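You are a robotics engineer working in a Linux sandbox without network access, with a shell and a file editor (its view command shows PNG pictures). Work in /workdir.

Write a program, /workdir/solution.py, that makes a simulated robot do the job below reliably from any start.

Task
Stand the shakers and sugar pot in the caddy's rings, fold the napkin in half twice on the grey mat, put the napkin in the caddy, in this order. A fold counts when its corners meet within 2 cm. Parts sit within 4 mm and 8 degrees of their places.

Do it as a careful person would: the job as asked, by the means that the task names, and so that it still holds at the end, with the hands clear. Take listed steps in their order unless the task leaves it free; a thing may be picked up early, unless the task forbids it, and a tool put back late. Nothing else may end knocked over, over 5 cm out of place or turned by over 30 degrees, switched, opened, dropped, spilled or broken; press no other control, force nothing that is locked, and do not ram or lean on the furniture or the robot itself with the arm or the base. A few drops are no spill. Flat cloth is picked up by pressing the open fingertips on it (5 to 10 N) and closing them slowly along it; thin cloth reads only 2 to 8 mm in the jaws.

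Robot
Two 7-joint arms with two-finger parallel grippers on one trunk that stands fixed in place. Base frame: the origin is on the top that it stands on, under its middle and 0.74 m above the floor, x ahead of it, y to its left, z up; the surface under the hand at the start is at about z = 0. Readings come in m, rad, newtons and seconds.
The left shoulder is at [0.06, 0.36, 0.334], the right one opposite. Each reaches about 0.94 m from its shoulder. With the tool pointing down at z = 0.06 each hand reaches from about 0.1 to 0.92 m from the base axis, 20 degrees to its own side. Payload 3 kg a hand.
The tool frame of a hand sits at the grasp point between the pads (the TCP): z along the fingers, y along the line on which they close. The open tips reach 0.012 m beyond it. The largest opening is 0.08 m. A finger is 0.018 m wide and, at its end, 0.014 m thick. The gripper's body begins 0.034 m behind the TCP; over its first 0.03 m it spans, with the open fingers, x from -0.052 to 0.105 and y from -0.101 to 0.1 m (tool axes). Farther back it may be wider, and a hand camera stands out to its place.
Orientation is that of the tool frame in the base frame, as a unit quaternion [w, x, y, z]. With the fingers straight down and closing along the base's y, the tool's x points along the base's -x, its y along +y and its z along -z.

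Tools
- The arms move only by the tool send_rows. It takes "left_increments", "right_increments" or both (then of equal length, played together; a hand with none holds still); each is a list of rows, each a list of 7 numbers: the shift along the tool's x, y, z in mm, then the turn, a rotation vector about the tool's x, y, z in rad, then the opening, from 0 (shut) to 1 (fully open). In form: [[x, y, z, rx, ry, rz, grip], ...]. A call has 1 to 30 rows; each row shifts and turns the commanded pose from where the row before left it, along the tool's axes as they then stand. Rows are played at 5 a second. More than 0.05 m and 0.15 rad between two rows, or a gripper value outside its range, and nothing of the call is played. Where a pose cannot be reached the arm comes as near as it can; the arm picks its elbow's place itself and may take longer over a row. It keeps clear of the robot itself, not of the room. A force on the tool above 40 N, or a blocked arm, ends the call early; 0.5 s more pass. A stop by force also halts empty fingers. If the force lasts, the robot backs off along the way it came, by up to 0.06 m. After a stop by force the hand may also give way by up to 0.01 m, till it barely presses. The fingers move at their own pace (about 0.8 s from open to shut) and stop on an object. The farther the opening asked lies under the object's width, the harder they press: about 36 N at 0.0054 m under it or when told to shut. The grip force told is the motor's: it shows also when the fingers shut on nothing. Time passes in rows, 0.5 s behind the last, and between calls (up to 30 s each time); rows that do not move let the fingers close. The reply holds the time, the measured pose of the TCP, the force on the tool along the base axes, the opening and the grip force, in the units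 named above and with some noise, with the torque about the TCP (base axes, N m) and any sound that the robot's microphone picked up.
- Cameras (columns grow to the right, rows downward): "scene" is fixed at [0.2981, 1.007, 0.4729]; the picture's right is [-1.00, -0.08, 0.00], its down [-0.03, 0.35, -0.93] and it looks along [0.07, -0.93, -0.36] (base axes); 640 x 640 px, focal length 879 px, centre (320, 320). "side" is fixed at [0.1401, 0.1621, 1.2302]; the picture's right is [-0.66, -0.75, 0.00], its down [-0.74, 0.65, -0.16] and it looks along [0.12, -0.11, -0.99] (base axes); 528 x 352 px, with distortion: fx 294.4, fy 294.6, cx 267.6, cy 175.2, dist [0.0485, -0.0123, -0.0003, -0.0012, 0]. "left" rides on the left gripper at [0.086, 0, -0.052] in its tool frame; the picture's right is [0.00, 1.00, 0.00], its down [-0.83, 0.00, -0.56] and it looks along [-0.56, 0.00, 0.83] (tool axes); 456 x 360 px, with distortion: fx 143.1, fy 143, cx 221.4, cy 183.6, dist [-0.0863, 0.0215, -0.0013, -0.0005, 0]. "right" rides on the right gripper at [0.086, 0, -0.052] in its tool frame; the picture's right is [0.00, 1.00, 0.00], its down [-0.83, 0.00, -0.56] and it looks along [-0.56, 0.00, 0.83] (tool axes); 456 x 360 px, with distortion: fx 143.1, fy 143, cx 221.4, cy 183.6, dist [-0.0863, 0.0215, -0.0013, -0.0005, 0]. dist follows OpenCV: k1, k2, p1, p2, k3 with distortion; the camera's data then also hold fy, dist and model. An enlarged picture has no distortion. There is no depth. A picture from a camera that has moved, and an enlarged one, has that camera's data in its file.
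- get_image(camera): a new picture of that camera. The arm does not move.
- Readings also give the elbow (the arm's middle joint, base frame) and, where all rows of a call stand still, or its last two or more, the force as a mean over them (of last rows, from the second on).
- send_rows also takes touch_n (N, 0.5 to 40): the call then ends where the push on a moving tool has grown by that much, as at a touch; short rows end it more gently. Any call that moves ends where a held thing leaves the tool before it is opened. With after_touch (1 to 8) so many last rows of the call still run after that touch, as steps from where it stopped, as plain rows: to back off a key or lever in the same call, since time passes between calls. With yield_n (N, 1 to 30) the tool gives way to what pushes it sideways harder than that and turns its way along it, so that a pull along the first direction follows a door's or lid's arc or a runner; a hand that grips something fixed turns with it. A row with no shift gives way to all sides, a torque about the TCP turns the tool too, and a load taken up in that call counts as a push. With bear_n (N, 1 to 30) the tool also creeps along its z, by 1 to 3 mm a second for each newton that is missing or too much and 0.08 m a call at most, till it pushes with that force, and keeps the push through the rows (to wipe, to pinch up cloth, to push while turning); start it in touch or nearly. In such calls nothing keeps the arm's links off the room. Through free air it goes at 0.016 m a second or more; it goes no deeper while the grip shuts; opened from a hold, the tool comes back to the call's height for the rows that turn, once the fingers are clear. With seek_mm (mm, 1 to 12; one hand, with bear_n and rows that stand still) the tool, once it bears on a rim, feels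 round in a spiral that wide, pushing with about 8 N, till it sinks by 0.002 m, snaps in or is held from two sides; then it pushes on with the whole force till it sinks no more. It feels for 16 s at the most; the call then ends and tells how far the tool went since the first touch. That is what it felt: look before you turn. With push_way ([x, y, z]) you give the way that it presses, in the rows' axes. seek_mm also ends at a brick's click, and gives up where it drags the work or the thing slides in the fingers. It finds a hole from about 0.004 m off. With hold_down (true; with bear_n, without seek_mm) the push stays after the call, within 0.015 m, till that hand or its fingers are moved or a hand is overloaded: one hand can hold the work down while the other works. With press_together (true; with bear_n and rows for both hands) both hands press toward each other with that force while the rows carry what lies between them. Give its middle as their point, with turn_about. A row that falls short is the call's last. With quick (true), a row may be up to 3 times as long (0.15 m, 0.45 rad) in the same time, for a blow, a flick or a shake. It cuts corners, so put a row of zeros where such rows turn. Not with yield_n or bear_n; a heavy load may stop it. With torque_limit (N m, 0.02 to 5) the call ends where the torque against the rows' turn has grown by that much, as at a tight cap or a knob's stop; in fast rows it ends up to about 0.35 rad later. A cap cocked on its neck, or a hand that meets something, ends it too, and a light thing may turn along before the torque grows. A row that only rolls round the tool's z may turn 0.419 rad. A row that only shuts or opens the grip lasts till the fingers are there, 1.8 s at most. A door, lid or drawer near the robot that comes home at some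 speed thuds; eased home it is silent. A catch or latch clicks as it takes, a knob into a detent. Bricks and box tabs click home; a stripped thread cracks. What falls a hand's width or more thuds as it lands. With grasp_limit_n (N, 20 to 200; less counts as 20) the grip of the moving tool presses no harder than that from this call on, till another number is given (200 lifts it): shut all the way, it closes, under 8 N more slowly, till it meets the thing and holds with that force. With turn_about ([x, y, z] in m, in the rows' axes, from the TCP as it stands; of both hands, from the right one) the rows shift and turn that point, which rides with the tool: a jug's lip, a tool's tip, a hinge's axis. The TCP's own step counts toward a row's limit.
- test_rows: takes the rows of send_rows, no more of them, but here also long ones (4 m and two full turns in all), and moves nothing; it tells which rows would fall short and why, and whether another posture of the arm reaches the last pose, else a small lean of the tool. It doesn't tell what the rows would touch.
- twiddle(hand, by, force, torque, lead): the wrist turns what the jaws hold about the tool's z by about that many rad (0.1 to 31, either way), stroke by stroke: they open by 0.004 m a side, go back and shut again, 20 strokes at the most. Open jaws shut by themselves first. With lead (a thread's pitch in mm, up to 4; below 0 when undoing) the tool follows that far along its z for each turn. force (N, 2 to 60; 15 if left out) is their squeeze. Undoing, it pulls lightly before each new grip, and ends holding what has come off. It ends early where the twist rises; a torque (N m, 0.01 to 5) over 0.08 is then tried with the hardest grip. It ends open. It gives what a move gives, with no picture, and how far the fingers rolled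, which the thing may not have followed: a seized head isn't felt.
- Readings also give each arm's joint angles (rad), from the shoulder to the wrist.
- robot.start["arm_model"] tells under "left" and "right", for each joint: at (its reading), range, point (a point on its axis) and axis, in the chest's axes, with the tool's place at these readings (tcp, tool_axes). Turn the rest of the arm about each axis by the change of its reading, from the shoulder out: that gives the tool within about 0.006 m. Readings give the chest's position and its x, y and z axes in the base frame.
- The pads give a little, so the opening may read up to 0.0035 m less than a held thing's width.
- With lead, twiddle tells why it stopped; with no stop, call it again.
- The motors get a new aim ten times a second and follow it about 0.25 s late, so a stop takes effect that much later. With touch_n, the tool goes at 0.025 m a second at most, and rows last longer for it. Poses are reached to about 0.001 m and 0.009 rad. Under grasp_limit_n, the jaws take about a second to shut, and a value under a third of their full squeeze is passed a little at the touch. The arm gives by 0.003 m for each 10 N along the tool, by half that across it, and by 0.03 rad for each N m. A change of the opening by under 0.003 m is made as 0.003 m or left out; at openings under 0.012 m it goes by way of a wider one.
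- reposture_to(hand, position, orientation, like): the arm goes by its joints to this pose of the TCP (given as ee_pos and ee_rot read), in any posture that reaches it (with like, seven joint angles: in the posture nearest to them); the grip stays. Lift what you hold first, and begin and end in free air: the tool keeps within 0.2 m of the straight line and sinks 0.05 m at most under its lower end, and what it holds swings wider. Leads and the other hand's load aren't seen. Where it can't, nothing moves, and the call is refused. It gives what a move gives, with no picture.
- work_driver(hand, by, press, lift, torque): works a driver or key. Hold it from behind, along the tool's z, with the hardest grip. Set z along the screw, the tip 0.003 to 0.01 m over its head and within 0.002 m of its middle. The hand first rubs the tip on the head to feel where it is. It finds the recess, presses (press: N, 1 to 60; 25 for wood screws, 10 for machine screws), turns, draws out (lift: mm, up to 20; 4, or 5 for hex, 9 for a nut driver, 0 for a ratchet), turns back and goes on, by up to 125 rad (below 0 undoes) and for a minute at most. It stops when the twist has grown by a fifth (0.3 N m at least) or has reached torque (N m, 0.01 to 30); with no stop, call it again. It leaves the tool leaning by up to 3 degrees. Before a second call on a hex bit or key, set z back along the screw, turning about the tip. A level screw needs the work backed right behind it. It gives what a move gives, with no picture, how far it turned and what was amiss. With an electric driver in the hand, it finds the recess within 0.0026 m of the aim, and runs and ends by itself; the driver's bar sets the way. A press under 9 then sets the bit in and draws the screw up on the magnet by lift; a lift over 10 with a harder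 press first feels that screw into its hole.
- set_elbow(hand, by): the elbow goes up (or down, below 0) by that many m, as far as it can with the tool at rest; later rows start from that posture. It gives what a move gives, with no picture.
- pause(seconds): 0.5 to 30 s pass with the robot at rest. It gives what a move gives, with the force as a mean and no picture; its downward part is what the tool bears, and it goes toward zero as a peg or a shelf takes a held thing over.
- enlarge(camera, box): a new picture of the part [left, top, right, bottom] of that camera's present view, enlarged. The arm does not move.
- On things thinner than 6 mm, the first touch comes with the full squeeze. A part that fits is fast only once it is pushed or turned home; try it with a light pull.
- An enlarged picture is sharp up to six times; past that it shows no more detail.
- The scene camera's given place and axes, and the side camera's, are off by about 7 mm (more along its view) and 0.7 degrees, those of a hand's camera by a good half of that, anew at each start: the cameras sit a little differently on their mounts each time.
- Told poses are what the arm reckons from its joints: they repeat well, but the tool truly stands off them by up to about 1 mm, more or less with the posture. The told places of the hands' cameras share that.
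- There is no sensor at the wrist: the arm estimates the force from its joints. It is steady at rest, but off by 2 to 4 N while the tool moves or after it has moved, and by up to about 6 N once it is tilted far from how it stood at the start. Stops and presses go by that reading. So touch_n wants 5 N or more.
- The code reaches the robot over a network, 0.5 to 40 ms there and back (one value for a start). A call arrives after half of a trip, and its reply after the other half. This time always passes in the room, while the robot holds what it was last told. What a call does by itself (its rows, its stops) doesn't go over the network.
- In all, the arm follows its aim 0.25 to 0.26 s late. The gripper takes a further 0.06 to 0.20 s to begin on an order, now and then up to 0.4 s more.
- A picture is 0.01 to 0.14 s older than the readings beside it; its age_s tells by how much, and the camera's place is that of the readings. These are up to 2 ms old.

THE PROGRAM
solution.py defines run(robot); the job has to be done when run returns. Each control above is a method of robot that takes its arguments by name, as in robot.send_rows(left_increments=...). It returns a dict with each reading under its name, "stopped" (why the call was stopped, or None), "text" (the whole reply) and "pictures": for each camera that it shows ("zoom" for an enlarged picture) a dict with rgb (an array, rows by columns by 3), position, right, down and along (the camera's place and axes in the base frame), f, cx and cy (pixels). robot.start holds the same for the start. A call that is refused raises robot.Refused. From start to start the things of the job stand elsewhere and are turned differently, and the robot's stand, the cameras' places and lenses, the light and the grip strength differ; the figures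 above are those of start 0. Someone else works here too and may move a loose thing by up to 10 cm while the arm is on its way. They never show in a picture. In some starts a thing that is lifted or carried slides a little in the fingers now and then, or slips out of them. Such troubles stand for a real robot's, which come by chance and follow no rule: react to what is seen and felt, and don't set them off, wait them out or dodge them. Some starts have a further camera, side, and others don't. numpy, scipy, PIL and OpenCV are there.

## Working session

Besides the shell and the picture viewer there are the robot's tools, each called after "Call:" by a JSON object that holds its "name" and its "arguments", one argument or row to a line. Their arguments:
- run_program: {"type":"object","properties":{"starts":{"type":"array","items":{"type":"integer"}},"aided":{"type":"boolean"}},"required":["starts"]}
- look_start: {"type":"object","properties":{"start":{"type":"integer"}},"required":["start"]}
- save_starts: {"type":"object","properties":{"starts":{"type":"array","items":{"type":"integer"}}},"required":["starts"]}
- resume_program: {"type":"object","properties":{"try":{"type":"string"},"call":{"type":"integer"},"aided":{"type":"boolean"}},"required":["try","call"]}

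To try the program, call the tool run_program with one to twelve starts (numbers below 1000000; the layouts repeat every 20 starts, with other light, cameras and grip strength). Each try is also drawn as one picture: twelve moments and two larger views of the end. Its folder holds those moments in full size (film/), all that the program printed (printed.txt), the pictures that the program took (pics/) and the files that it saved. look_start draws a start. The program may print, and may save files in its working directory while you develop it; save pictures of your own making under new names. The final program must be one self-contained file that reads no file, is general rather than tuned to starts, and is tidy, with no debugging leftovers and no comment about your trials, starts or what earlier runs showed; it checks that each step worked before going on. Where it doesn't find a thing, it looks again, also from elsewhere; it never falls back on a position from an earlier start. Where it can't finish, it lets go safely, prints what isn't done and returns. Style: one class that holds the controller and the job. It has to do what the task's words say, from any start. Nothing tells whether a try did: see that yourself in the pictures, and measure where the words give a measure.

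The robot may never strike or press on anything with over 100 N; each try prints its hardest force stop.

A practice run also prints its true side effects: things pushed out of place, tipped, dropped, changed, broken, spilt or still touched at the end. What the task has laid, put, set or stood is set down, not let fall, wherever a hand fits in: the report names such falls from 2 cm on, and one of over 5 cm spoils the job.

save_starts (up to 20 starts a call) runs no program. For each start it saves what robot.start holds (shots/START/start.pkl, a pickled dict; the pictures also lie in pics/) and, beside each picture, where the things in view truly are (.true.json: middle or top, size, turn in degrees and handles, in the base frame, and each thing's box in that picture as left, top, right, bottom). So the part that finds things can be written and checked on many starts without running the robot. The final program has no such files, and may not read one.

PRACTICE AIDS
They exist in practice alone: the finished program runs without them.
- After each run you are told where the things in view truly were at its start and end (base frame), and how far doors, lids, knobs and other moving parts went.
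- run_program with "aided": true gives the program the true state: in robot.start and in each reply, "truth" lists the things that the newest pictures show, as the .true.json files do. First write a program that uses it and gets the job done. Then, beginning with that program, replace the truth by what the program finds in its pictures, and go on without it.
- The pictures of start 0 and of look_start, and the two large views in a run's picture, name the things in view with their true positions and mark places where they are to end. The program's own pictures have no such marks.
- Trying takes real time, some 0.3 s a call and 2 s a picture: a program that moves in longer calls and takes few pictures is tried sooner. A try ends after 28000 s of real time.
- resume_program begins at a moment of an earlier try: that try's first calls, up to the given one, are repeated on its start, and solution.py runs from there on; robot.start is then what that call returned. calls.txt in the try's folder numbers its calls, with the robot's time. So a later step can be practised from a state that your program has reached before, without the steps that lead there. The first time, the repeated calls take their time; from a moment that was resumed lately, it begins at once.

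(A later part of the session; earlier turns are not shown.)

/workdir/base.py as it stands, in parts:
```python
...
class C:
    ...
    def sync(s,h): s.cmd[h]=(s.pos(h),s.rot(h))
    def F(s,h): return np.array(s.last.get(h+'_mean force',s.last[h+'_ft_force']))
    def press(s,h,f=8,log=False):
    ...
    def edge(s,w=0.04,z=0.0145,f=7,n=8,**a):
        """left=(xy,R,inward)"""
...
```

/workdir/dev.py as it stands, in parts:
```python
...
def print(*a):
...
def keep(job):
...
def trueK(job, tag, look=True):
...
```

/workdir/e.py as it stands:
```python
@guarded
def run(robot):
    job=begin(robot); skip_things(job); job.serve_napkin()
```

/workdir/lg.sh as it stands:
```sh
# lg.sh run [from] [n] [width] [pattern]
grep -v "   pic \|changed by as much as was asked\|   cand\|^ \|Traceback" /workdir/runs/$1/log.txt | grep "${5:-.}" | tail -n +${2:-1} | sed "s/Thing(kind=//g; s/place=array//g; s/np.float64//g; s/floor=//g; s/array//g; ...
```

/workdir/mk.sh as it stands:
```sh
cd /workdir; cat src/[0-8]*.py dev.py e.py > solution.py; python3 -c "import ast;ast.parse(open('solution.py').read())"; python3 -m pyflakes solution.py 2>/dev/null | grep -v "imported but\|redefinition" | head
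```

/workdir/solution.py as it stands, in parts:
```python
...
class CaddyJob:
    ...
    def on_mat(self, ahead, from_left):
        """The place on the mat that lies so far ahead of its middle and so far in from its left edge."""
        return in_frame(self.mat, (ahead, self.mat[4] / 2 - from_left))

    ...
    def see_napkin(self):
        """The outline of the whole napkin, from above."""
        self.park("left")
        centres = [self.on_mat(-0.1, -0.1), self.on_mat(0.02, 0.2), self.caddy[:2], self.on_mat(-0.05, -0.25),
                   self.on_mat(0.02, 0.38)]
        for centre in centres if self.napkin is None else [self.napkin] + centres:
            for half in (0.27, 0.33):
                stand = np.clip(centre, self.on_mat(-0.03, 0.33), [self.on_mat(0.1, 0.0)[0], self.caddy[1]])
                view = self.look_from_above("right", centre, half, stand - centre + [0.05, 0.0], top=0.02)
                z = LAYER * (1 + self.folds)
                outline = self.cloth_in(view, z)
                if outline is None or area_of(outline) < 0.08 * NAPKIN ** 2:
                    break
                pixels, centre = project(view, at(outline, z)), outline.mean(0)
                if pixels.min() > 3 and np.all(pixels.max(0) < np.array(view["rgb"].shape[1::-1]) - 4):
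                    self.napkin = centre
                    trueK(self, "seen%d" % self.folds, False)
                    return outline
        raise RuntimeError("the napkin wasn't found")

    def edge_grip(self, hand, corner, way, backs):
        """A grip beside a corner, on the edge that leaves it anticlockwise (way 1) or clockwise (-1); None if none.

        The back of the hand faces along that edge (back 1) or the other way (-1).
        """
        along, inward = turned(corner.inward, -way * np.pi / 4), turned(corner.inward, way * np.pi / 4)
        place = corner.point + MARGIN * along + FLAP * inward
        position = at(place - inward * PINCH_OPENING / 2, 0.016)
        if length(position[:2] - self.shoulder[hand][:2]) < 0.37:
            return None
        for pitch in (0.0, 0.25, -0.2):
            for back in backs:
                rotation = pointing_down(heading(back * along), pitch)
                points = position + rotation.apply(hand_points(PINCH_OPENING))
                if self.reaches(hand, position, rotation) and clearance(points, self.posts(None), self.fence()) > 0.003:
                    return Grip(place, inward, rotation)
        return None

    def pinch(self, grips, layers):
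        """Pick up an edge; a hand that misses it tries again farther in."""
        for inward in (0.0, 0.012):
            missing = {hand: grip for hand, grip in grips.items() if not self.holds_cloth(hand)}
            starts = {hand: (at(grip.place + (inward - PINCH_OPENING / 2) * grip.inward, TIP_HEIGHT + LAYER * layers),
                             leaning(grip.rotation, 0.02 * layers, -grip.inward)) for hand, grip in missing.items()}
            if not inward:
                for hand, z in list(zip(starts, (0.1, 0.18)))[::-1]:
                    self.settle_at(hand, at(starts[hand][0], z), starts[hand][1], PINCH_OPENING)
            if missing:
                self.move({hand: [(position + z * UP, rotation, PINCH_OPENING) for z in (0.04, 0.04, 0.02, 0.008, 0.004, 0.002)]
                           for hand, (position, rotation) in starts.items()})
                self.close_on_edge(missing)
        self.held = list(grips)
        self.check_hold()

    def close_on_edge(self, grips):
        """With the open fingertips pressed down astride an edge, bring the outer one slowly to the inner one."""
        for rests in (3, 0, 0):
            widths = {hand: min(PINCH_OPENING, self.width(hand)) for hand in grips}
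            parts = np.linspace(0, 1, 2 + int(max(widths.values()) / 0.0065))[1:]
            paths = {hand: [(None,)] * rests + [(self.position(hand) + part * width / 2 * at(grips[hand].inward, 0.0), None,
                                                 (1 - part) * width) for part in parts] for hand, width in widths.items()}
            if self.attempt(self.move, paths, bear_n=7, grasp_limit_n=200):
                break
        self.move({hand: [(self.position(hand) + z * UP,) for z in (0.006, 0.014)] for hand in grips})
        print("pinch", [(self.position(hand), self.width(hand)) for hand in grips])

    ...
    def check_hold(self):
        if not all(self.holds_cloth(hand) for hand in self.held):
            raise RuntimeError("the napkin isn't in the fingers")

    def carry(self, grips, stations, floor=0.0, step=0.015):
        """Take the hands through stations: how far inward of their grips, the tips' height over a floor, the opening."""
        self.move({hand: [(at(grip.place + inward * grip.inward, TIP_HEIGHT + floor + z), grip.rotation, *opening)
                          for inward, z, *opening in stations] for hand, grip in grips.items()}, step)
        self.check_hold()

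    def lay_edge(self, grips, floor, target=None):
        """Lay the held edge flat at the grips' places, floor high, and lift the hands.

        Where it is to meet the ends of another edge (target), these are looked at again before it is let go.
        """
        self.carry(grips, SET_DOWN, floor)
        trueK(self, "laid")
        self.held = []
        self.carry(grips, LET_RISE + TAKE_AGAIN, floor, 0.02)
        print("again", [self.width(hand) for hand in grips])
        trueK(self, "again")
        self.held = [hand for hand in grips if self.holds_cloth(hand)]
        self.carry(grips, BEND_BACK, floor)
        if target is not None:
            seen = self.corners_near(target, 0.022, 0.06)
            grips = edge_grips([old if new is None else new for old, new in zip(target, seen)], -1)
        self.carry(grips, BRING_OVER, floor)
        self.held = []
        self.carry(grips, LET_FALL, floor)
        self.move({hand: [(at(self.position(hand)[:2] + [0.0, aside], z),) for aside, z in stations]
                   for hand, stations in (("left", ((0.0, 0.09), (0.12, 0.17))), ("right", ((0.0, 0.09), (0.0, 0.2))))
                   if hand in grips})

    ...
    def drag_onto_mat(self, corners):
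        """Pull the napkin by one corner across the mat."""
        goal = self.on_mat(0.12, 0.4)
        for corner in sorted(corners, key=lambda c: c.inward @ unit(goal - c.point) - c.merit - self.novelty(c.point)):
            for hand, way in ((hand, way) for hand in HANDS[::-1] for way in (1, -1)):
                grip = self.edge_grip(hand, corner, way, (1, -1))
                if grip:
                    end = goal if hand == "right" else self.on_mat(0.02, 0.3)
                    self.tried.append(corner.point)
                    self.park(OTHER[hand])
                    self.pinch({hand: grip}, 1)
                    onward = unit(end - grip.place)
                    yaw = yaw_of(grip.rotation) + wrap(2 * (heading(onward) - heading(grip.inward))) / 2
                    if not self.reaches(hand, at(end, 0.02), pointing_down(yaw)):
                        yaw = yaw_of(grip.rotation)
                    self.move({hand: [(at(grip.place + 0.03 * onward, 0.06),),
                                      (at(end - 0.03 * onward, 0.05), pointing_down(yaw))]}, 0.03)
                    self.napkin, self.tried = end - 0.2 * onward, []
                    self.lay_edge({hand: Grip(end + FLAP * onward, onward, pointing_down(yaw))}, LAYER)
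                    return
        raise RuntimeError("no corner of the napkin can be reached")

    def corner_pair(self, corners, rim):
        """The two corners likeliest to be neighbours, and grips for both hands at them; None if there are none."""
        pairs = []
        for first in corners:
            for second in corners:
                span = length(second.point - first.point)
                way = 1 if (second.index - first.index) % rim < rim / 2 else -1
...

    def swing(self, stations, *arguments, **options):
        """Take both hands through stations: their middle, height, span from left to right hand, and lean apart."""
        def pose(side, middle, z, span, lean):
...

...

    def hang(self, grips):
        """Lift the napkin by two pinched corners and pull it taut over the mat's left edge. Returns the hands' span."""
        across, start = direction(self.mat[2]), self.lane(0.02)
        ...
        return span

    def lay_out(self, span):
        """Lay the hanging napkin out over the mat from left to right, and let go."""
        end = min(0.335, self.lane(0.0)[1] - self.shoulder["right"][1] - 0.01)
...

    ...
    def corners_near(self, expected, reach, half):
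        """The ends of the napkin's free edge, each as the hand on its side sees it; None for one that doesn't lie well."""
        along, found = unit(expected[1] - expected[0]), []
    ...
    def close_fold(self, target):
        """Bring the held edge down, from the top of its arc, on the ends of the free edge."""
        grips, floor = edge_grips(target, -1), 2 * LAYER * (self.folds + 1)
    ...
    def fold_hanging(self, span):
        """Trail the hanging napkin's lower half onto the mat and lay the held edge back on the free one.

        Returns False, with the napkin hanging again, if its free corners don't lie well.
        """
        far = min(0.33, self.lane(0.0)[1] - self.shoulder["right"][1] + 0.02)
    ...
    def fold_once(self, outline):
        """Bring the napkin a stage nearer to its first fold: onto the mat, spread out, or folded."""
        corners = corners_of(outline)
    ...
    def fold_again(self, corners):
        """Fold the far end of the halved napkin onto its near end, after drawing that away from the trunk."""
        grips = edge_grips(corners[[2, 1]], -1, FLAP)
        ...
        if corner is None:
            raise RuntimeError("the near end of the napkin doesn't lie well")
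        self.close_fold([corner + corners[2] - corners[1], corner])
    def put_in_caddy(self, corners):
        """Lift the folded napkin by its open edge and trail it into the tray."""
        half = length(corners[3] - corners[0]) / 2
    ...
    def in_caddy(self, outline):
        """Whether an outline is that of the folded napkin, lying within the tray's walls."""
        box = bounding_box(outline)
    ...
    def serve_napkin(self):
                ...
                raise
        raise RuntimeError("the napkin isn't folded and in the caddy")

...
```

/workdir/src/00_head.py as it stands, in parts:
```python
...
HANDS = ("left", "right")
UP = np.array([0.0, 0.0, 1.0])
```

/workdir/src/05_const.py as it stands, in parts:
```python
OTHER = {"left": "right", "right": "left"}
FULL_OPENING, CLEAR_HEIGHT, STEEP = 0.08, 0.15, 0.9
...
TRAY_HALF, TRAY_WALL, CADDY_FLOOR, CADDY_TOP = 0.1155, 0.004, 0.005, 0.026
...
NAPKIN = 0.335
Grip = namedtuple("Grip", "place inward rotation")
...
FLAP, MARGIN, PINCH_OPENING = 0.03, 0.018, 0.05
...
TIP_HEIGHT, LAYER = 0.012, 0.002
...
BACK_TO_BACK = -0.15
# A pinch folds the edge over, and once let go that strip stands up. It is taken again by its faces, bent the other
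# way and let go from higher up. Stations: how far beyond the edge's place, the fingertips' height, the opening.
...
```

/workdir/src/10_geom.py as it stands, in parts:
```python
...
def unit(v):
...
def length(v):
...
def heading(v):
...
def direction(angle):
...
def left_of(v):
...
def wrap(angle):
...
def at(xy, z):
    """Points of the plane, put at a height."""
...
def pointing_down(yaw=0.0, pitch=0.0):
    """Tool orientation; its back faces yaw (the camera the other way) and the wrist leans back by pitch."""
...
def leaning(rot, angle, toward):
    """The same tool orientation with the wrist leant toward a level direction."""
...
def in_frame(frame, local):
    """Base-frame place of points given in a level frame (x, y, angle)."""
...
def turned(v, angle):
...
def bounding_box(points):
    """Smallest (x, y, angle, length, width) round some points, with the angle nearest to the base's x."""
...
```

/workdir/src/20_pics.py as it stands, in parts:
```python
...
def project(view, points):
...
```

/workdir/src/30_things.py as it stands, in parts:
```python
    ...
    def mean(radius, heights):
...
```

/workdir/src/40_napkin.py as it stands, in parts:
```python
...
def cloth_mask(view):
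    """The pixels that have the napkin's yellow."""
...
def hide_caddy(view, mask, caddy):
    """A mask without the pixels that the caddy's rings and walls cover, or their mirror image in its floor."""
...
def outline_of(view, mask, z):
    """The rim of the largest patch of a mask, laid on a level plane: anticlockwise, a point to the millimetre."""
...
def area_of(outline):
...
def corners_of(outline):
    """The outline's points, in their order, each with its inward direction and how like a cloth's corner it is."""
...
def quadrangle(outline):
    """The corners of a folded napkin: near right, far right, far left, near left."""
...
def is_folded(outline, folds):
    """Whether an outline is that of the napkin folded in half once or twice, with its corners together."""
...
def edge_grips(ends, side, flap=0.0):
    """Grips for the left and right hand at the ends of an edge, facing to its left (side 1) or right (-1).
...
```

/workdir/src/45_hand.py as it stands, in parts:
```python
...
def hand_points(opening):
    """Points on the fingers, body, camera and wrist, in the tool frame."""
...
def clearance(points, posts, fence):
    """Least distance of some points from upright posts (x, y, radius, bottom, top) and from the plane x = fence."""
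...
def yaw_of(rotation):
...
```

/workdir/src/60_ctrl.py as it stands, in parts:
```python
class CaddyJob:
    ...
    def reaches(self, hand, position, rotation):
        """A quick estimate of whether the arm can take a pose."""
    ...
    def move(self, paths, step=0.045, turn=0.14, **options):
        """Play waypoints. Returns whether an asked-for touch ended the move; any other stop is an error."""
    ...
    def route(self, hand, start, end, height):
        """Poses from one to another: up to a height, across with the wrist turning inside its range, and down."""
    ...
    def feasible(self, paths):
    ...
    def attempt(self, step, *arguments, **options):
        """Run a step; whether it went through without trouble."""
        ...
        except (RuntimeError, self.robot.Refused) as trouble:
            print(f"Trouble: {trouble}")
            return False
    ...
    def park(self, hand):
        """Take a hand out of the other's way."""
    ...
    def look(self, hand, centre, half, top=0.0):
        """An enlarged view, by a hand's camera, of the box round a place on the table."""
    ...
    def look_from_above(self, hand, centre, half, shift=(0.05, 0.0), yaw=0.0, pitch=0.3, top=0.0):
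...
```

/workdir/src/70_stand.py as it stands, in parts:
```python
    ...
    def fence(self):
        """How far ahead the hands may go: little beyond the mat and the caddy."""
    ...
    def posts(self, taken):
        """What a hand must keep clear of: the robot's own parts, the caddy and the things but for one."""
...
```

```bash
cd /workdir; for s in 13; do echo == $s; sh lg.sh 058_start$s 1 100 170 | tail -n 14; done; sh lg.sh 058_start16 1 50 150 | tail -n 36
```

```text
== 13
[75 163s] again [0.002,0.0017]
[76 163s] K again [[262,-294,15],[589,-288,16],[592,-312,1],[266,-305,7]] open 0.51
[78 165s] free left [ 264. -310.] []
[79 165s] free right [ 587. -303.] [(([ 580.,-312.]),(0.87))]
[79 165s] K mid [[260,-236,27],[587,-228,28],[584,-316,1],[268,-250,21]] open 0.49
[86 178s] K seen1 [[256,-300,11],[587,-303,4],[587,-314,1],[257,-301,1]] open 0.51
[86 178s] shape 1 [[251,-300],[585,-310],[605,-146],[254,-136]] [-1. -1. 16. -4.] 1.016
[86 178s] KEEP
[88 186s] >> travel stopped in row 21 (left hand): the force on the tool passed its limit at 40 N (the readings are from after the stop); the commanded pose is now the me
[88 186s] Trouble: stopped in row 21 (left hand): the force on the tool passed its limit at 40 N (the readings are from after the stop); the commanded pose is now the mea
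[89 187s] >> pinch stopped (left hand): the force on the tool passed its limit at 40 N (the readings are from after the stop); the commanded pose is now the measured one
[90 188s] >> pinch stopped in row 3 (left hand): the force on the tool passed its limit at 40 N (the readings are from after the stop); the commanded pose is now the meas
[90 188s] Trouble: stopped in row 3 (left hand): the force on the tool passed its limit at 40 N (the readings are from after the stop); the commanded pose is now the meas
RuntimeError: stopped in row 3 (left hand): the force on the tool passed its limit at 40 N (the readings are from after the stop); the commanded pose is now the measured 
[60 118s] open 0.79 [([280,-371],(0.5)),([603,-403],(0.78)),([650,-160],(0.8)),([321,-80],(0.85))]
[67 135s] pinch [(([ 0.3331,-0.1138, 0.0246]),0.0019),(([ 0.625 ,-0.1833, 0.0252]),0.0019)]
[69 139s] span [ 0.3041 -0.0004] [[4.4,0.3,0.8],[-3.6,0.4,2.1]]
[72 147s] free left [ 272. -275.] [(([ 292.,-273.]),(0.57))]
[73 147s] free right [ 607. -275.] [(([ 616.,-273.]),(0.79))]
[73 147s] K mid [[268,-150,98],[611,-151,100],[616,-272,1],[285,-266,13]] open 0.56
[76 150s] K laid [[291,-243,9],[617,-244,10],[617,-281,1],[284,-263,15]] open 0.51
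[77 155s] again [0.0019,0.0016]
[78 155s] K again [[289,-258,18],[617,-257,15],[617,-282,1],[285,-260,14]] open 0.51
[80 158s] free left [ 292. -273.] []
[81 158s] free right [ 616. -273.] []
[81 158s] K mid [[288,-200,30],[617,-201,27],[619,-215,9],[284,-201,27]] open 0.39
[88 171s] K seen1 [[284,-268,2],[615,-265,5],[616,-236,8],[279,-271,1]] open 0.48
[88 171s] shape 1 [[278,-271],[623,-274],[631,-114],[284,-106]] [10. -7. 12. -3.] 0.942
[88 171s] KEEP
[94 188s] pinch [(([ 0.6004,-0.1315, 0.0247]),0.0021),(([ 0.5949,-0.2522, 0.026 ]),0.0016)]
[95 188s] K held [[289,-265,2],[595,-260,25],[614,-221,2],[284,-267,1]] open 0.48
[97 193s] free left [ 406. -112.] [(([388.,-97.]),(0.34))]
[98 193s] free right [ 399. -277.] [(([ 401.,-218.]),(0.0)),(([ 405.,-254.]),(0.92))]
[98 193s] K mid [[407,-248,2],[531,-260,110],[639,-87,2],[403,-251,1]] open 0.32
[101 196s] K laid [[405,-249,2],[435,-244,24],[585,-164,9],[401,-251,1]] open 0.28
[102 211s] again [0.0058,0.0015]
[103 211s] K again [[401,-249,6],[422,-218,18],[574,-151,7],[398,-251,1]] open 0.29
[105 214s] free left [413. -93.] []
[106 214s] free right [ 405. -254.] [(([ 402.,-254.]),(0.94))]
[106 214s] K mid [[401,-247,4],[479,-219,31],[591,-147,7],[398,-249,1]] open 0.29
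[112 226s] K seen2 [[401,-247,5],[408,-226,6],[591,-147,6],[398,-249,1]] open 0.29
[112 226s] tray [ 0.4973 -0.1546 0.0939 0.2142 0.1756] 0.3732694635698571 0.2766539299389028
[112 226s] shape 2 [[398,-249],[566,-229],[600,-115],[382,-84]] [ 2. -48. 53. -1.] 1.148
[112 226s] open 0.28 [([398,-249],(0.79)),([602,-107],(0.72)),([546,-61],(0.65)),([383,-86],(0.83))]
[117 236s] pinch [(([ 0.4153,-0.2179, 0.0272]),0.0021)]
[120 240s] K laid [[504,-423,7],[514,-418,7],[594,-239,6],[512,-436,1]] open 0.28
[121 244s] again [0.0019]
[122 244s] K again [[520,-432,13],[521,-431,2],[594,-249,5],[516,-446,1]] open 0.28
[128 253s] K seen0 [[528,-448,1],[524,-438,4],[594,-250,5],[521,-452,1]] open 0.28
[128 253s] open 0.27 [([519,-450],(0.6)),([574,-215],(0.71)),([503,-225],(0.54)),([406,-354],(0.81))]
```

```bash
cd /workdir; ls runs/058_start1/film runs/058_start1/pics | head -30; python3 - <<'EOF'
import cv2,glob,numpy as np
ims=[]
for r in ('058_start1','058_start2','058_start13'):
    f=sorted(glob.glob(f'/workdir/runs/{r}/film/*'))[-1]; im=cv2.imread(f); s=480/im.shape[1]; ims.append(cv2.resize(im,None,fx=s,fy=s))
cv2.imwrite('v/m.png',np.hstack(ims))
EOF
```

```text
runs/058_start1/film:
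00_0s.png
01_7s.png
02_12s.png
03_18s.png
04_25s.png
05_34s.png
06_46s.png
07_51s.png
08_57s.png
09_64s.png
10_70s.png
11_70s.png

runs/058_start1/pics:
000_left.json
000_left.png
000_right.json
000_right.png
000_scene.json
000_scene.png
000_side.json
000_side.png
003_zoom.json
003_zoom.png
006_zoom.json
006_zoom.png
008_zoom.json
008_zoom.png
011_zoom.json
```

View /workdir/v/m.png

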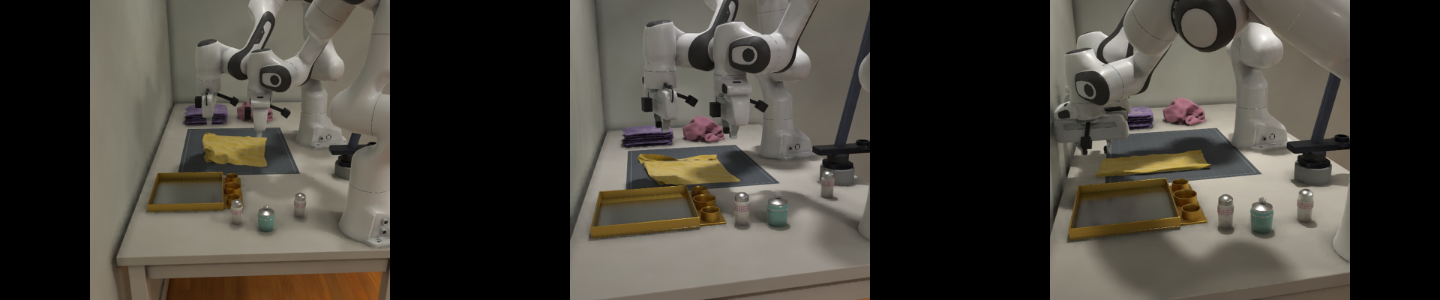

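```bash
cd /workdir
python3 - <<'EOF'
p='src/05_const.py'; s=open(p).read()
s=s[:s.index("# A pinch folds the edge over")]+'''# Stations of a hand that lays an edge: how far beyond the edge's place, the fingertips' height, the opening.
# A pinch folds the edge over, and once let go that strip stands up. It is either stroked down, or taken again by its
# faces, bent the other way and let fall, after which it lies flat.
SET_DOWN = ((-0.053, 0.022, 0.0), (-0.038, 0.005, 0.0))
OPEN_UP = ((-0.038, 0.005, 0.008), (-0.038, 0.005, 0.022))
STROKE = (*[(-0.018, 0.005, 0.06)] * 3, *((-0.014 + 0.004 * k, 0.002, 0.052 - 0.0076 * k) for k in range(6)),
          (0.006, 0.002, 0.014), (0.006, 0.012, 0.014))
TAKE_AGAIN = (*[(-0.031, 0.004, 0.036)] * 3, *((-0.029 + 0.002 * k, 0.003, 0.03 - 0.006 * k) for k in range(5)),
              *[(-0.019, 0.003, 0.0)] * 4)
BEND_BACK = ((-0.019, 0.024, 0.0), (-0.057, 0.024, 0.0), (-0.077, 0.014, 0.0))
BRING_OVER = ((-0.05, 0.044, 0.0), (-0.028, 0.029, 0.0))
LET_FALL = (*[(-0.025, 0.029, 0.012)] * 3, (-0.018, 0.032, 0.045), *[(-0.012, 0.035, 0.08)] * 2)
'''
open(p,'w').write(s)
EOF
cat > src/80_napkin.py <<'EOF'

    # ------------------------------------------------------------ handling cloth

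    def on_mat(self, ahead, from_left):
        """The place on the mat that lies so far ahead of its middle and so far in from its left edge."""
        return in_frame(self.mat, (ahead, self.mat[4] / 2 - from_left))

    def lane(self, far, ahead):
        """A place for the napkin's middle line, far in from the mat's left edge and at least so far from the trunk."""
        return self.on_mat(max(0.035, ahead - self.mat[0]), far)

    def cloth_in(self, view, z):
        return outline_of(view, hide_caddy(view, cloth_mask(view), self.caddy), z)

    def see_napkin(self):
        """The outline of the whole napkin, from above."""
        self.park("left")
        centres = [self.on_mat(-0.1, -0.1), self.on_mat(0.02, 0.2), self.caddy[:2], self.on_mat(-0.05, -0.25),
                   self.on_mat(0.02, 0.38)]
        for centre in centres if self.napkin is None else [self.napkin] + centres:
            for half in (0.27, 0.33):
                stand = np.clip(centre, self.on_mat(-0.03, 0.33), [self.on_mat(0.1, 0.0)[0], self.caddy[1]])
                view = self.look_from_above("right", centre, half, stand - centre + [0.05, 0.0], top=0.02)
                z = LAYER * 2 ** self.folds
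                outline = self.cloth_in(view, z)
                if outline is None or area_of(outline) < 0.08 * NAPKIN ** 2:
                    break
                pixels, centre = project(view, at(outline, z)), outline.mean(0)
                if pixels.min() > 3 and np.all(pixels.max(0) < np.array(view["rgb"].shape[1::-1]) - 4):
                    self.napkin = centre
                    trueK(self, "seen%d" % self.folds, False)
                    return outline
        raise RuntimeError("the napkin wasn't found")

    def edge_grip(self, hand, corner, way, backs):
        """A grip beside a corner, on the edge that leaves it anticlockwise (way 1) or clockwise (-1); None if none.

        The back of the hand faces along that edge (back 1) or the other way (-1).
        """
        along, inward = turned(corner.inward, -way * np.pi / 4), turned(corner.inward, way * np.pi / 4)
        place = corner.point + MARGIN * along + FLAP * inward
        position = at(place - inward * PINCH_OPENING / 2, 0.016)
        if length(position[:2] - self.shoulder[hand][:2]) < 0.37:
            return None
        for pitch in (0.0, 0.25, -0.2):
            for back in backs:
                rotation = pointing_down(heading(back * along), pitch)
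                points = position + rotation.apply(hand_points(PINCH_OPENING))
                if self.reaches(hand, position, rotation) and clearance(points, self.posts(None), self.fence()) > 0.003:
                    return Grip(place, inward, rotation)
        return None

    def way_to(self, hand, grip):
        """Poses from where the hand is to above a grip; the turning is done a little short of it."""
        hover = at(grip.place - PINCH_OPENING / 2 * grip.inward - [0.015, 0.0], 0.08)
        return [(*pose, PINCH_OPENING) for pose in self.route(hand, self.pose(hand), (hover, grip.rotation), CLEAR_HEIGHT)]

    def can_pinch(self, grips):
        return self.feasible({hand: self.way_to(hand, grip) + [astride(grip, 1), (at(grip.place, 0.18),)]
                              for hand, grip in grips.items()})

    def pinch(self, grips, layers):
        """Pick up an edge; a hand that misses it tries again farther in."""
        self.move({hand: self.way_to(hand, grip) for hand, grip in grips.items()})
        for deeper in (0.0, 0.012):
            missing = {hand: grip for hand, grip in grips.items() if not self.holds_cloth(hand)}
            if missing:
                starts = {hand: astride(grip, layers, deeper) for hand, grip in missing.items()}
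                self.move({hand: [(position + z * UP, rotation, PINCH_OPENING)
                                  for z in (0.04, 0.03, 0.02, 0.008, 0.004, 0.002)]
                           for hand, (position, rotation) in starts.items()})
                self.close_on_edge(missing)
        self.held = list(grips)
        self.check_hold()

    def close_on_edge(self, grips):
        """With the open fingertips pressed down astride an edge, bring the outer one slowly to the inner one."""
        for rests in (3, 0, 0):
            widths = {hand: min(PINCH_OPENING, self.width(hand)) for hand in grips}
            parts = np.linspace(0, 1, 2 + int(max(widths.values()) / 0.0065))[1:]
            paths = {hand: [(None,)] * rests + [(self.position(hand) + part * width / 2 * at(grips[hand].inward, 0.0), None,
                                                 (1 - part) * width) for part in parts] for hand, width in widths.items()}
            if self.attempt(self.move, paths, bear_n=7, grasp_limit_n=200):
                break
        self.opening.update(dict.fromkeys(grips, 0.0))
        self.attempt(self.move, {hand: [(self.position(hand) + z * UP,) for z in (0.006, 0.014)] for hand in grips})
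        print("pinch", [(self.position(hand), self.width(hand)) for hand in grips])

    def holds_cloth(self, hand):
        return self.opening[hand] == 0 and self.width(hand) > 0.0006

    def check_hold(self):
        if not all(self.holds_cloth(hand) for hand in self.held):
            raise RuntimeError("the napkin isn't in the fingers")

    def carry(self, grips, stations, floor=0.0, step=0.015):
        """Take the hands through stations: how far inward of their grips, the tips' height over a floor, the opening."""
        self.move({hand: [(at(grip.place + inward * grip.inward, TIP_HEIGHT + floor + z), grip.rotation, *opening)
                          for inward, z, *opening in stations] for hand, grip in grips.items()}, step)
        self.check_hold()

    def drop_edge(self, grips):
        """Set the held edge down on the mat at the grips' places, stroke it down and lift the hands."""
        self.carry(grips, SET_DOWN, LAYER)
        self.held = []
        self.carry(grips, OPEN_UP + STROKE, LAYER, 0.03)
        self.lift_hands(grips)

    def lay_edge(self, grips, floor, target=None):
        """Lay the held edge flat at the grips' places, floor high, and lift the hands.

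        Where it is to meet the ends of another edge (target), these are looked at again before it is let go.
        """
        self.carry(grips, SET_DOWN, floor)
        trueK(self, "laid")
        self.held = []
        self.carry(grips, OPEN_UP + TAKE_AGAIN, floor, 0.02)
        print("again", [self.width(hand) for hand in grips])
        trueK(self, "again")
        self.held = [hand for hand in grips if self.holds_cloth(hand)]
        self.carry(grips, BEND_BACK, floor)
        if target is not None:
            seen = self.corners_near(target, 0.022, 0.06)
            grips = edge_grips([old if new is None else new for old, new in zip(target, seen)], -1)
        self.carry(grips, BRING_OVER, floor)
        self.held = []
        self.carry(grips, LET_FALL, floor)
        self.lift_hands(grips)

    def lift_hands(self, hands):
        """Lift hands from the cloth; the left one backs out from under the right arm as it rises."""
        self.move({hand: [(at(self.position(hand), 0.07),), (at(self.position(hand)[:2] + aside, z),)]
                   for hand, aside, z in (("left", (0.0, 0.12), 0.17), ("right", (-0.02, 0.0), 0.2)) if hand in hands})

    # ------------------------------------------------------------ spreading the napkin

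    def novelty(self, point):
        return -0.35 * sum(length(point - place) < 0.04 for place in self.tried)

    def drag_onto_mat(self, corners):
        """Pull the napkin by one corner across the mat."""
        goal = self.on_mat(0.12, 0.4)
        for corner in sorted(corners, key=lambda c: c.inward @ unit(goal - c.point) - c.merit - self.novelty(c.point)):
            for hand, way in ((hand, way) for hand in HANDS[::-1] for way in (1, -1)):
                grip = self.edge_grip(hand, corner, way, (1, -1))
                if grip:
                    end = goal if hand == "right" else self.on_mat(0.02, 0.3)
                    self.tried.append(corner.point)
                    self.park(OTHER[hand])
                    self.pinch({hand: grip}, 1)
                    onward = unit(end - grip.place)
                    yaw = yaw_of(grip.rotation) + wrap(2 * (heading(onward) - heading(grip.inward))) / 2
                    if not self.reaches(hand, at(end, 0.02), pointing_down(yaw)):
                        yaw = yaw_of(grip.rotation)
                    self.move({hand: [(at(grip.place + 0.03 * onward, 0.06),),
                                      (at(end - 0.03 * onward, 0.05), pointing_down(yaw))]}, 0.03)
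                    self.napkin, self.tried = end - 0.2 * onward, []
                    self.drop_edge({hand: Grip(end + 0.038 * onward, onward, pointing_down(yaw))})
                    return
        raise RuntimeError("no corner of the napkin can be reached")

    def corner_pair(self, corners, rim):
        """The two corners likeliest to be neighbours, and grips for both hands at them; None if there are none."""
        pairs = []
        for first in corners:
            for second in corners:
                span = length(second.point - first.point)
                way = 1 if (second.index - first.index) % rim < rim / 2 else -1
                if 0.23 < span < NAPKIN + 0.035 and unit(second.point - first.point) @ unit([1.0, -1.0]) > -0.35:
                    grips = {"left": self.edge_grip("left", first, way, (1,)),
                             "right": self.edge_grip("right", second, -way, (-1,))}
                    merit = sum(corner.merit + self.novelty(corner.point) for corner in (first, second))
                    if all(grips.values()):
                        pairs.append((merit + 3 * min(span, NAPKIN), (first, second), grips))
        pairs.sort(key=lambda pair: -pair[0])
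        return next((pair[1:] for pair in pairs if self.can_pinch(pair[2])), None)

    def swing(self, stations, *arguments, **options):
        """Take both hands through stations: their middle, height, span from left to right hand, and lean apart."""
        def pose(side, middle, z, span, lean):
            rotation = None if lean is None else leaning(pointing_down(heading(span)), lean * (0.85 - 0.15 * side),
                                                         -side * left_of(span))
            return at(middle + side * span / 2, z), rotation

        self.move({hand: [pose(side, *station) for station in stations] for hand, side in zip(HANDS, (-1, 1))},
                  *arguments, **options)
        self.check_hold()

    def hang(self, grips):
        """Lift the napkin by two pinched corners and pull it taut over the mat's left edge. Returns the hands' span."""
        across, start = direction(self.mat[2]), self.lane(0.02, 0.412)
        span = grips["right"].place - grips["left"].place
        middle, width = grips["left"].place + span / 2, min(length(span), NAPKIN - 0.045) - 0.003
        aside = middle + [0.0, max(0.0, start[1] - 0.07 - grips["left"].place[1])]
        self.swing([(middle, 0.05, span, None), (aside, 0.18, span, None),
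                    ((aside + start) / 2, 0.28, width * unit(unit(span) + across), 0.2),
                    (start, 0.37, width * across, 0.35)], 0.035)
        self.swing([(start, 0.37, (NAPKIN - 0.02) * across, None)], touch_n=5)
        span = (length(self.position("right") - self.position("left")) - 0.004) * across
        print("span", span, [self.reading[hand + "_ft_force"] for hand in HANDS])
        return span

    def lay_out(self, span):
        """Lay the hanging napkin out over the mat from left to right, and let go."""
        end = min(0.335, self.on_mat(0.0, 0.0)[1] - self.shoulder["right"][1] - 0.01)
        self.swing([(self.lane(far, 0.44), z, span, lean) for far, z, lean in
                    ((0.0, 0.35, 0.35), (0.03, 0.315, 0.35), (0.11, 0.27, 0.35), (0.24, 0.12, 0.15),
                     (end - 0.025, 0.05, 0.0))], 0.03)
        self.napkin = self.lane(0.2, 0.44)
        self.tried = [self.lane(end + 0.038, 0.44) + side * (span / 2 + MARGIN * unit(span)) for side in (-1, 1)]
        self.drop_edge(edge_grips(self.tried, -1))

    # ------------------------------------------------------------ folding

    def corners_near(self, expected, reach, half):
        """The ends of the napkin's free edge, each as the hand on its side sees it; None for one that doesn't lie well."""
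        along, found = unit(expected[1] - expected[0]), []
        for hand, place, side in zip(HANDS, expected, (-1, 1)):
            outline = self.cloth_in(self.look(hand, place, half), LAYER * (1 + self.folds))
            corners = [corner for corner in ([] if outline is None else corners_of(outline))
                       if length(corner.point - place) < reach and corner.inward @ (left_of(along) - side * along) > 1.0]
            print("free", hand, (place * 1000).round(), [((c.point * 1000).round(), round(c.merit, 2)) for c in corners])
            best = max(corners, key=lambda corner: corner.merit, default=None)
            found.append(best.point if best and best.merit > 0.2 else None)
        trueK(self, "mid", False)
        return found

    def close_fold(self, target):
        """Bring the held edge down, from the top of its arc, on the ends of the free edge."""
        grips, floor = edge_grips(target, -1), 2 * LAYER * (self.folds + 1)
        self.carry(grips, ((-0.09, 0.075),), floor)
        self.napkin = np.mean(target, 0) - NAPKIN / 4 * grips["left"].inward
        self.lay_edge(grips, floor, target)
        self.folds += 1

    def fold_hanging(self, span):
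        """Trail the hanging napkin's lower half onto the mat and lay the held edge back on the free one.

        Returns False, with the napkin hanging again, if its free corners don't lie well.
        """
        far = min(0.33, self.on_mat(0.0, 0.0)[1] - self.shoulder["right"][1] + 0.02)
        self.swing([(self.lane(far - back, ahead), z, span, lean) for back, ahead, z, lean in
                    ((0.215, 0.412, 0.36, 0.5), (0.0, 0.412, 0.355, 0.5), (0.025, 0.405, 0.315, 0.5),
                     (0.115, 0.385, 0.28, 0.45), (0.265, 0.385, 0.2, 0.2), (0.295, 0.385, 0.115, 0.0),
                     (0.25, 0.385, 0.125, 0.0), (0.195, 0.385, 0.11, 0.0))], 0.026)
        expected = [self.lane(far - 0.07, 0.395) + side * unit(span) * NAPKIN / 2 for side in (-1, 1)]
        target = self.corners_near(expected, 0.06, 0.11)
        if any(corner is None for corner in target) or length(target[1] - target[0]) < 0.92 * NAPKIN:
            self.swing([(self.lane(0.04, 0.412), 0.37, span, 0.35)], 0.03)
            return False
        self.close_fold(target)
        return True

    def fold_once(self, outline):
        """Bring the napkin a stage nearer to its first fold: onto the mat, spread out, or folded."""
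        corners = corners_of(outline)
        share = area_of(outline) / NAPKIN ** 2
        print("open", round(share, 2), [((c.point * 1000).round().astype(int).tolist(), round(c.merit, 2)) for c in corners])
        pair = self.corner_pair(corners, len(outline)) if share > 0.33 else None
        if pair is None:
            return self.drag_onto_mat(corners)
        (first, second), grips = pair
        clean = (min(first.merit, second.merit) > 0.45 and length(second.point - first.point) > NAPKIN - 0.025
                 and grips["left"].inward[1] < -0.8)
        self.tried += [first.point, second.point]
        self.pinch(grips, 1 if clean else 2.5)
        span = self.hang(grips)
        if not (clean and (self.fold_hanging(span) or self.fold_hanging(span))):
            self.lay_out(span)

    def fold_again(self, corners):
        """Fold the far end of the halved napkin onto its near end, after drawing that away from the trunk."""
        grips = edge_grips(corners[[2, 1]], -1, FLAP)
        self.pinch(grips, 2)
        trueK(self, "held")
        near, inward, place = corners[[3, 0]], grips["right"].inward, grips["right"].place
        top = place[0] - min(self.fence() - 0.11, 0.6)
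        self.carry(grips, ((0.0, 0.02), (top, 0.19), (top + 0.025, 0.115), (top + 0.07, 0.1)))
        expected = near - ((near - place) @ inward - top - 0.2)[:, None] * inward
        _, corner = self.corners_near(expected, 0.06, 0.11)
        if corner is None:
            raise RuntimeError("the near end of the napkin doesn't lie well")
        self.close_fold([corner + corners[2] - corners[1], corner])

    def put_in_caddy(self, corners):
        """Lift the folded napkin by its open edge and trail it into the tray."""
        half = length(corners[3] - corners[0]) / 2
        ends = edge_grips([in_frame(self.caddy, (0.073, side * half)) for side in (1, -1)], 1)
        grips = edge_grips(corners[[3, 0]], 1, FLAP + 0.005)
        self.pinch(grips, 4)
        trueK(self, "held")
        self.carry(grips, ((0.0, 0.02), (0.05, 0.1), (0.08, 0.23)), step=0.02)
        self.carry(ends, ((-0.17, 0.23),), step=0.025)
        self.carry(ends, ((-0.17, 0.155), (-0.145, 0.125), (-0.085, 0.07)), step=0.012)
        self.napkin = self.caddy[:2]
        self.lay_edge(ends, CADDY_FLOOR + 4 * LAYER)

    def in_caddy(self, outline):
        """Whether an outline is that of the folded napkin, lying within the tray's walls."""
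        box = bounding_box(outline)
        reach = np.abs(turned(outline - self.caddy[:2], -self.caddy[2])).max()
        print("tray", box, reach, area_of(outline) / NAPKIN ** 2)
        return reach < TRAY_HALF + 0.003 and area_of(outline) > max(0.14 * NAPKIN ** 2, 0.75 * box[3] * box[4])

    def serve_napkin(self):
        for _ in range(8):
            try:
                outline = self.see_napkin()
                if self.folds == 2 and self.in_caddy(outline):
                    return
                if self.folds and not is_folded(outline, self.folds):
                    raise RuntimeError("bad fold")
                    self.folds = 0
                if self.folds == 0:
                    self.fold_once(outline)
                else:
                    keep(self)
                    (self.fold_again, self.put_in_caddy)[self.folds - 1](quadrangle(outline))
            except RuntimeError as trouble:
                print(f"Trouble: {trouble}")
                raise
        raise RuntimeError("the napkin isn't folded and in the caddy")
EOF
cat >> src/40_napkin.py <<'EOF'


def astride(grip, layers, deeper=0.0):
    """The pose with the open fingertips down astride an edge: the inner one on the cloth, the outer one on the mat."""
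    return (at(grip.place + (deeper - PINCH_OPENING / 2) * grip.inward, TIP_HEIGHT + LAYER * layers),
            leaning(grip.rotation, 0.02 * layers, -grip.inward))
EOF
sh mk.sh
```

```text
(no output)
```

Call:
{"name": "run_program", "arguments": {
  "starts": [1,2,5,7,13,16],
  "aided": true
}}

```text
start 1: the program ran to its end; ended at 101 s after 52 calls; force stops 0; side effects: spring napkin is still touched; picture: runs/059_start1/film.png
truly, at the start (base frame, m): shaker middle [0.232, 0.28, 0.037], turned 112.0 degrees; shaker middle [0.421, 0.312, 0.037], turned 122.0 degrees; sugar pot middle [0.34, 0.346, 0.037], turned 117.0 degrees; napkin middle [0.276, 0.108, 0.014], its own corners [[0.219, 0.187, 0.001], [0.19, 0.031, 0.001], [0.351, 0.022, 0.001], [0.353, 0.205, 0.001]], 30% lying open; grey mat top [0.4, -0.285, 0.0], turned 90.0 degrees; caddy top [0.575, 0.125, 0.005], turned 90.0 degrees; caddy middle [0.544, 0.125, 0.013], turned 90.0 degrees
truly, at the end (base frame, m): shaker middle [0.232, 0.28, 0.037], turned 112.0 degrees; shaker middle [0.421, 0.312, 0.037], turned 122.0 degrees; sugar pot middle [0.34, 0.346, 0.037], turned 117.0 degrees; napkin middle [0.448, -0.297, 0.008], its own corners [[0.433, -0.344, 0.012], [0.305, -0.443, 0.001], [0.553, -0.435, 0.001], [0.516, -0.115, 0.001]], 58% lying open; grey mat top [0.4, -0.285, 0.0], turned 90.0 degrees; caddy top [0.575, 0.125, 0.005], turned 90.0 degrees; pink t-shirt middle [0.287, -0.716, 0.033], its own corners (two of the hem, then the upper outer ends) [[0.271, -0.763, 0.001], [0.274, -0.698, 0.001], [0.27, -0.63, 0.001], [0.326, -0.78, 0.001]], the middle of its top edge [0.284, -0.672, 0.04], 18% lying open; folded purple t-shirt middle [0.541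, -0.694, 0.052], turned -90.0 degrees; folded purple t-shirt middle [0.547, -0.7, 0.031], turned -89.0 degrees; folded purple t-shirt middle [0.55, -0.696, 0.01], turned -91.0 degrees
EXC RuntimeError: an arm fell short of its aim

start 2: the program ran to its end; ended at 221 s after 107 calls; force stops 0; side effects: none; picture: runs/059_start2/film.png
truly, at the start (base frame, m): shaker middle [0.093, 0.122, 0.037], turned 121.0 degrees; shaker middle [0.362, 0.236, 0.037], turned 91.0 degrees; sugar pot middle [0.284, 0.255, 0.037], turned 125.0 degrees; napkin middle [0.276, 0.108, 0.014], its own corners [[0.219, 0.187, 0.001], [0.19, 0.031, 0.001], [0.351, 0.022, 0.001], [0.353, 0.205, 0.001]], 30% lying open; grey mat top [0.4, -0.285, 0.0], turned 90.0 degrees; caddy top [0.575, 0.125, 0.005], turned 90.0 degrees; caddy middle [0.544, 0.125, 0.013], turned 90.0 degrees
truly, at the end (base frame, m): shaker middle [0.093, 0.122, 0.037], turned 121.0 degrees; shaker middle [0.362, 0.236, 0.037], turned 91.0 degrees; sugar pot middle [0.284, 0.255, 0.037], turned 125.0 degrees; napkin middle [0.497, -0.226, 0.005], its own corners [[0.369, -0.319, 0.009], [0.387, -0.29, 0.006], [0.594, -0.15, 0.003], [0.423, -0.31, 0.002]], 34% lying open; grey mat top [0.4, -0.285, 0.0], turned 90.0 degrees; caddy top [0.575, 0.125, 0.005], turned 90.0 degrees
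EXC RuntimeError: bad fold

start 5: the program ran to its end; ended at 118 s after 56 calls; force stops 0; side effects: spring napkin is still touched; picture: runs/059_start5/film.png
truly, at the start (base frame, m): shaker middle [0.239, 0.242, 0.037], turned 112.0 degrees; shaker middle [0.349, 0.246, 0.037], turned 105.0 degrees; sugar pot middle [0.331, 0.344, 0.037], turned 70.0 degrees; napkin middle [0.276, 0.108, 0.014], its own corners [[0.219, 0.187, 0.001], [0.19, 0.031, 0.001], [0.351, 0.022, 0.001], [0.353, 0.205, 0.001]], 30% lying open; grey mat top [0.4, -0.285, 0.0], turned 90.0 degrees; caddy top [0.575, 0.125, 0.005], turned 90.0 degrees; caddy middle [0.544, 0.125, 0.013], turned 90.0 degrees
truly, at the end (base frame, m): shaker middle [0.239, 0.242, 0.037], turned 112.0 degrees; shaker middle [0.349, 0.246, 0.037], turned 105.0 degrees; sugar pot middle [0.331, 0.344, 0.037], turned 70.0 degrees; napkin middle [0.494, -0.229, 0.003], its own corners [[0.312, -0.38, 0.008], [0.355, -0.054, 0.001], [0.607, -0.099, 0.031], [0.587, -0.388, 0.016]], 83% lying open; grey mat top [0.4, -0.285, 0.0], turned 90.0 degrees; caddy top [0.575, 0.125, 0.005], turned 90.0 degrees; caddy middle [0.544, 0.125, 0.013], turned 90.0 degrees
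EXC RuntimeError: the napkin isn't in the fingers

start 7: the program ran to its end; ended at 115 s after 57 calls; force stops 0; side effects: spring napkin is still touched; picture: runs/059_start7/film.png
truly, at the start (base frame, m): shaker middle [0.125, 0.198, 0.037], turned 65.0 degrees; shaker middle [0.417, 0.291, 0.037], turned 123.0 degrees; sugar pot middle [0.284, 0.267, 0.037], turned 100.0 degrees; napkin middle [0.276, 0.108, 0.014], its own corners [[0.219, 0.187, 0.001], [0.19, 0.031, 0.001], [0.351, 0.022, 0.001], [0.353, 0.205, 0.001]], 30% lying open; grey mat top [0.4, -0.285, 0.0], turned 90.0 degrees; caddy top [0.575, 0.125, 0.005], turned 90.0 degrees; caddy middle [0.544, 0.125, 0.013], turned 90.0 degrees
truly, at the end (base frame, m): shaker middle [0.125, 0.198, 0.037], turned 65.0 degrees; shaker middle [0.417, 0.291, 0.037], turned 123.0 degrees; sugar pot middle [0.284, 0.267, 0.037], turned 100.0 degrees; napkin middle [0.401, -0.438, 0.203], its own corners [[0.286, -0.507, 0.079], [0.274, -0.441, 0.382], [0.604, -0.422, 0.288], [0.487, -0.448, 0.006]], 9% lying open; grey mat top [0.4, -0.285, 0.0], turned 90.0 degrees; caddy top [0.575, 0.125, 0.005], turned 90.0 degrees; folded purple t-shirt middle [0.541, -0.694, 0.052], turned -90.0 degrees; folded purple t-shirt middle [0.547, -0.7, 0.031], turned -89.0 degrees; folded purple t-shirt middle [0.55, -0.695, 0.01], turned -91.0 degrees
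EXC RuntimeError: an arm fell short of its aim

start 13: the program ran to its end; ended at 83 s after 42 calls; force stops 0; side effects: none; picture: runs/059_start13/film.png
truly, at the start (base frame, m): shaker middle [0.132, 0.218, 0.037], turned 95.0 degrees; shaker middle [0.311, 0.205, 0.037], turned 75.0 degrees; sugar pot middle [0.24, 0.234, 0.037], turned 127.0 degrees; napkin middle [0.226, 0.058, 0.014], its own corners [[0.169, 0.137, 0.001], [0.14, -0.019, 0.001], [0.301, -0.028, 0.001], [0.303, 0.155, 0.001]], 30% lying open; grey mat top [0.35, -0.335, 0.0], turned 90.0 degrees; caddy top [0.525, 0.075, 0.005], turned 90.0 degrees; caddy middle [0.494, 0.075, 0.013], turned 90.0 degrees
truly, at the end (base frame, m): shaker middle [0.132, 0.218, 0.037], turned 95.0 degrees; shaker middle [0.311, 0.205, 0.037], turned 75.0 degrees; sugar pot middle [0.24, 0.234, 0.037], turned 127.0 degrees; napkin middle [0.441, -0.276, 0.003], its own corners [[0.28, -0.1, 0.001], [0.62, -0.144, 0.001], [0.582, -0.394, 0.005], [0.285, -0.397, 0.002]], 77% lying open; grey mat top [0.35, -0.335, 0.0], turned 90.0 degrees; caddy top [0.525, 0.075, 0.005], turned 90.0 degrees; folded purple t-shirt middle [0.491, -0.744, 0.052], turned -90.0 degrees; folded purple t-shirt middle [0.5, -0.746, 0.01], turned -91.0 degrees; folded purple t-shirt middle [0.497, -0.75, 0.031], turned -89.0 degrees; pink t-shirt middle [0.237, -0.766, 0.033], its own corners (two of the hem, then the upper outer ends) [[0.221, -0.813, 0.001], [0.224, -0.748, 0.001], [0.22, -0.68, 0.001], [0.276, -0.83, 0.001]], the middle of its top edge [0.234, -0.722, 0.04], 18% lying open
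EXC RuntimeError: an arm fell short of its aim

start 16: the program ran to its end; ended at 119 s after 56 calls; force stops 0; side effects: spring napkin is still touched; picture: runs/059_start16/film.png
truly, at the start (base frame, m): shaker middle [0.283, 0.231, 0.037], turned 97.0 degrees; shaker middle [0.336, 0.282, 0.037], turned 86.0 degrees; sugar pot middle [0.38, 0.358, 0.037], turned 58.0 degrees; napkin middle [0.276, 0.108, 0.014], its own corners [[0.219, 0.187, 0.001], [0.19, 0.031, 0.001], [0.351, 0.022, 0.001], [0.353, 0.205, 0.001]], 30% lying open; grey mat top [0.4, -0.285, 0.0], turned 90.0 degrees; caddy top [0.575, 0.125, 0.005], turned 90.0 degrees; caddy middle [0.544, 0.125, 0.013], turned 90.0 degrees
truly, at the end (base frame, m): shaker middle [0.283, 0.231, 0.037], turned 97.0 degrees; shaker middle [0.336, 0.282, 0.037], turned 86.0 degrees; sugar pot middle [0.38, 0.358, 0.037], turned 58.0 degrees; napkin middle [0.412, -0.421, 0.174], its own corners [[0.268, -0.42, 0.352], [0.603, -0.41, 0.268], [0.522, -0.373, 0.001], [0.238, -0.443, 0.052]], 12% lying open; grey mat top [0.4, -0.285, 0.0], turned 90.0 degrees; caddy top [0.575, 0.125, 0.005], turned 90.0 degrees; folded purple t-shirt middle [0.541, -0.694, 0.052], turned -90.0 degrees; folded purple t-shirt middle [0.547, -0.7, 0.031], turned -89.0 degrees; folded purple t-shirt middle [0.55, -0.695, 0.01], turned -91.0 degrees; pink t-shirt middle [0.287, -0.716, 0.033], its own corners (two of the hem, then the upper outer ends) [[0.271, -0.763, 0.001], [0.274, -0.698, 0.001], [0.27, -0.63, 0.001], [0.326, -0.78, 0.001]], the middle of its top edge [0.284, -0.672, 0.04], 18% lying open
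EXC RuntimeError: an arm fell short of its aim
```

```bash
cd /workdir; python3 ks.py 059
```

```text
059_start1   n3 [52 101s]  an arm fell short of its aim
059_start2   n4 ( -5  26  4) (  4  11  7) |( 18  29 -3)( 54   9 -7)(225 169 -6) 281/281 [107 221s]  bad fold
059_start5   n3 [56 118s]  the napkin isn't in the fingers
059_start7   n3 [36 67s]  stopped in row 2 (right hand): the held thing left the tool; the comm [57 115s]  an arm fell short of its aim
059_start13  n2 [42 84s]  an arm fell short of its aim
059_start16  n3 [56 119s]  an arm fell short of its aim
```

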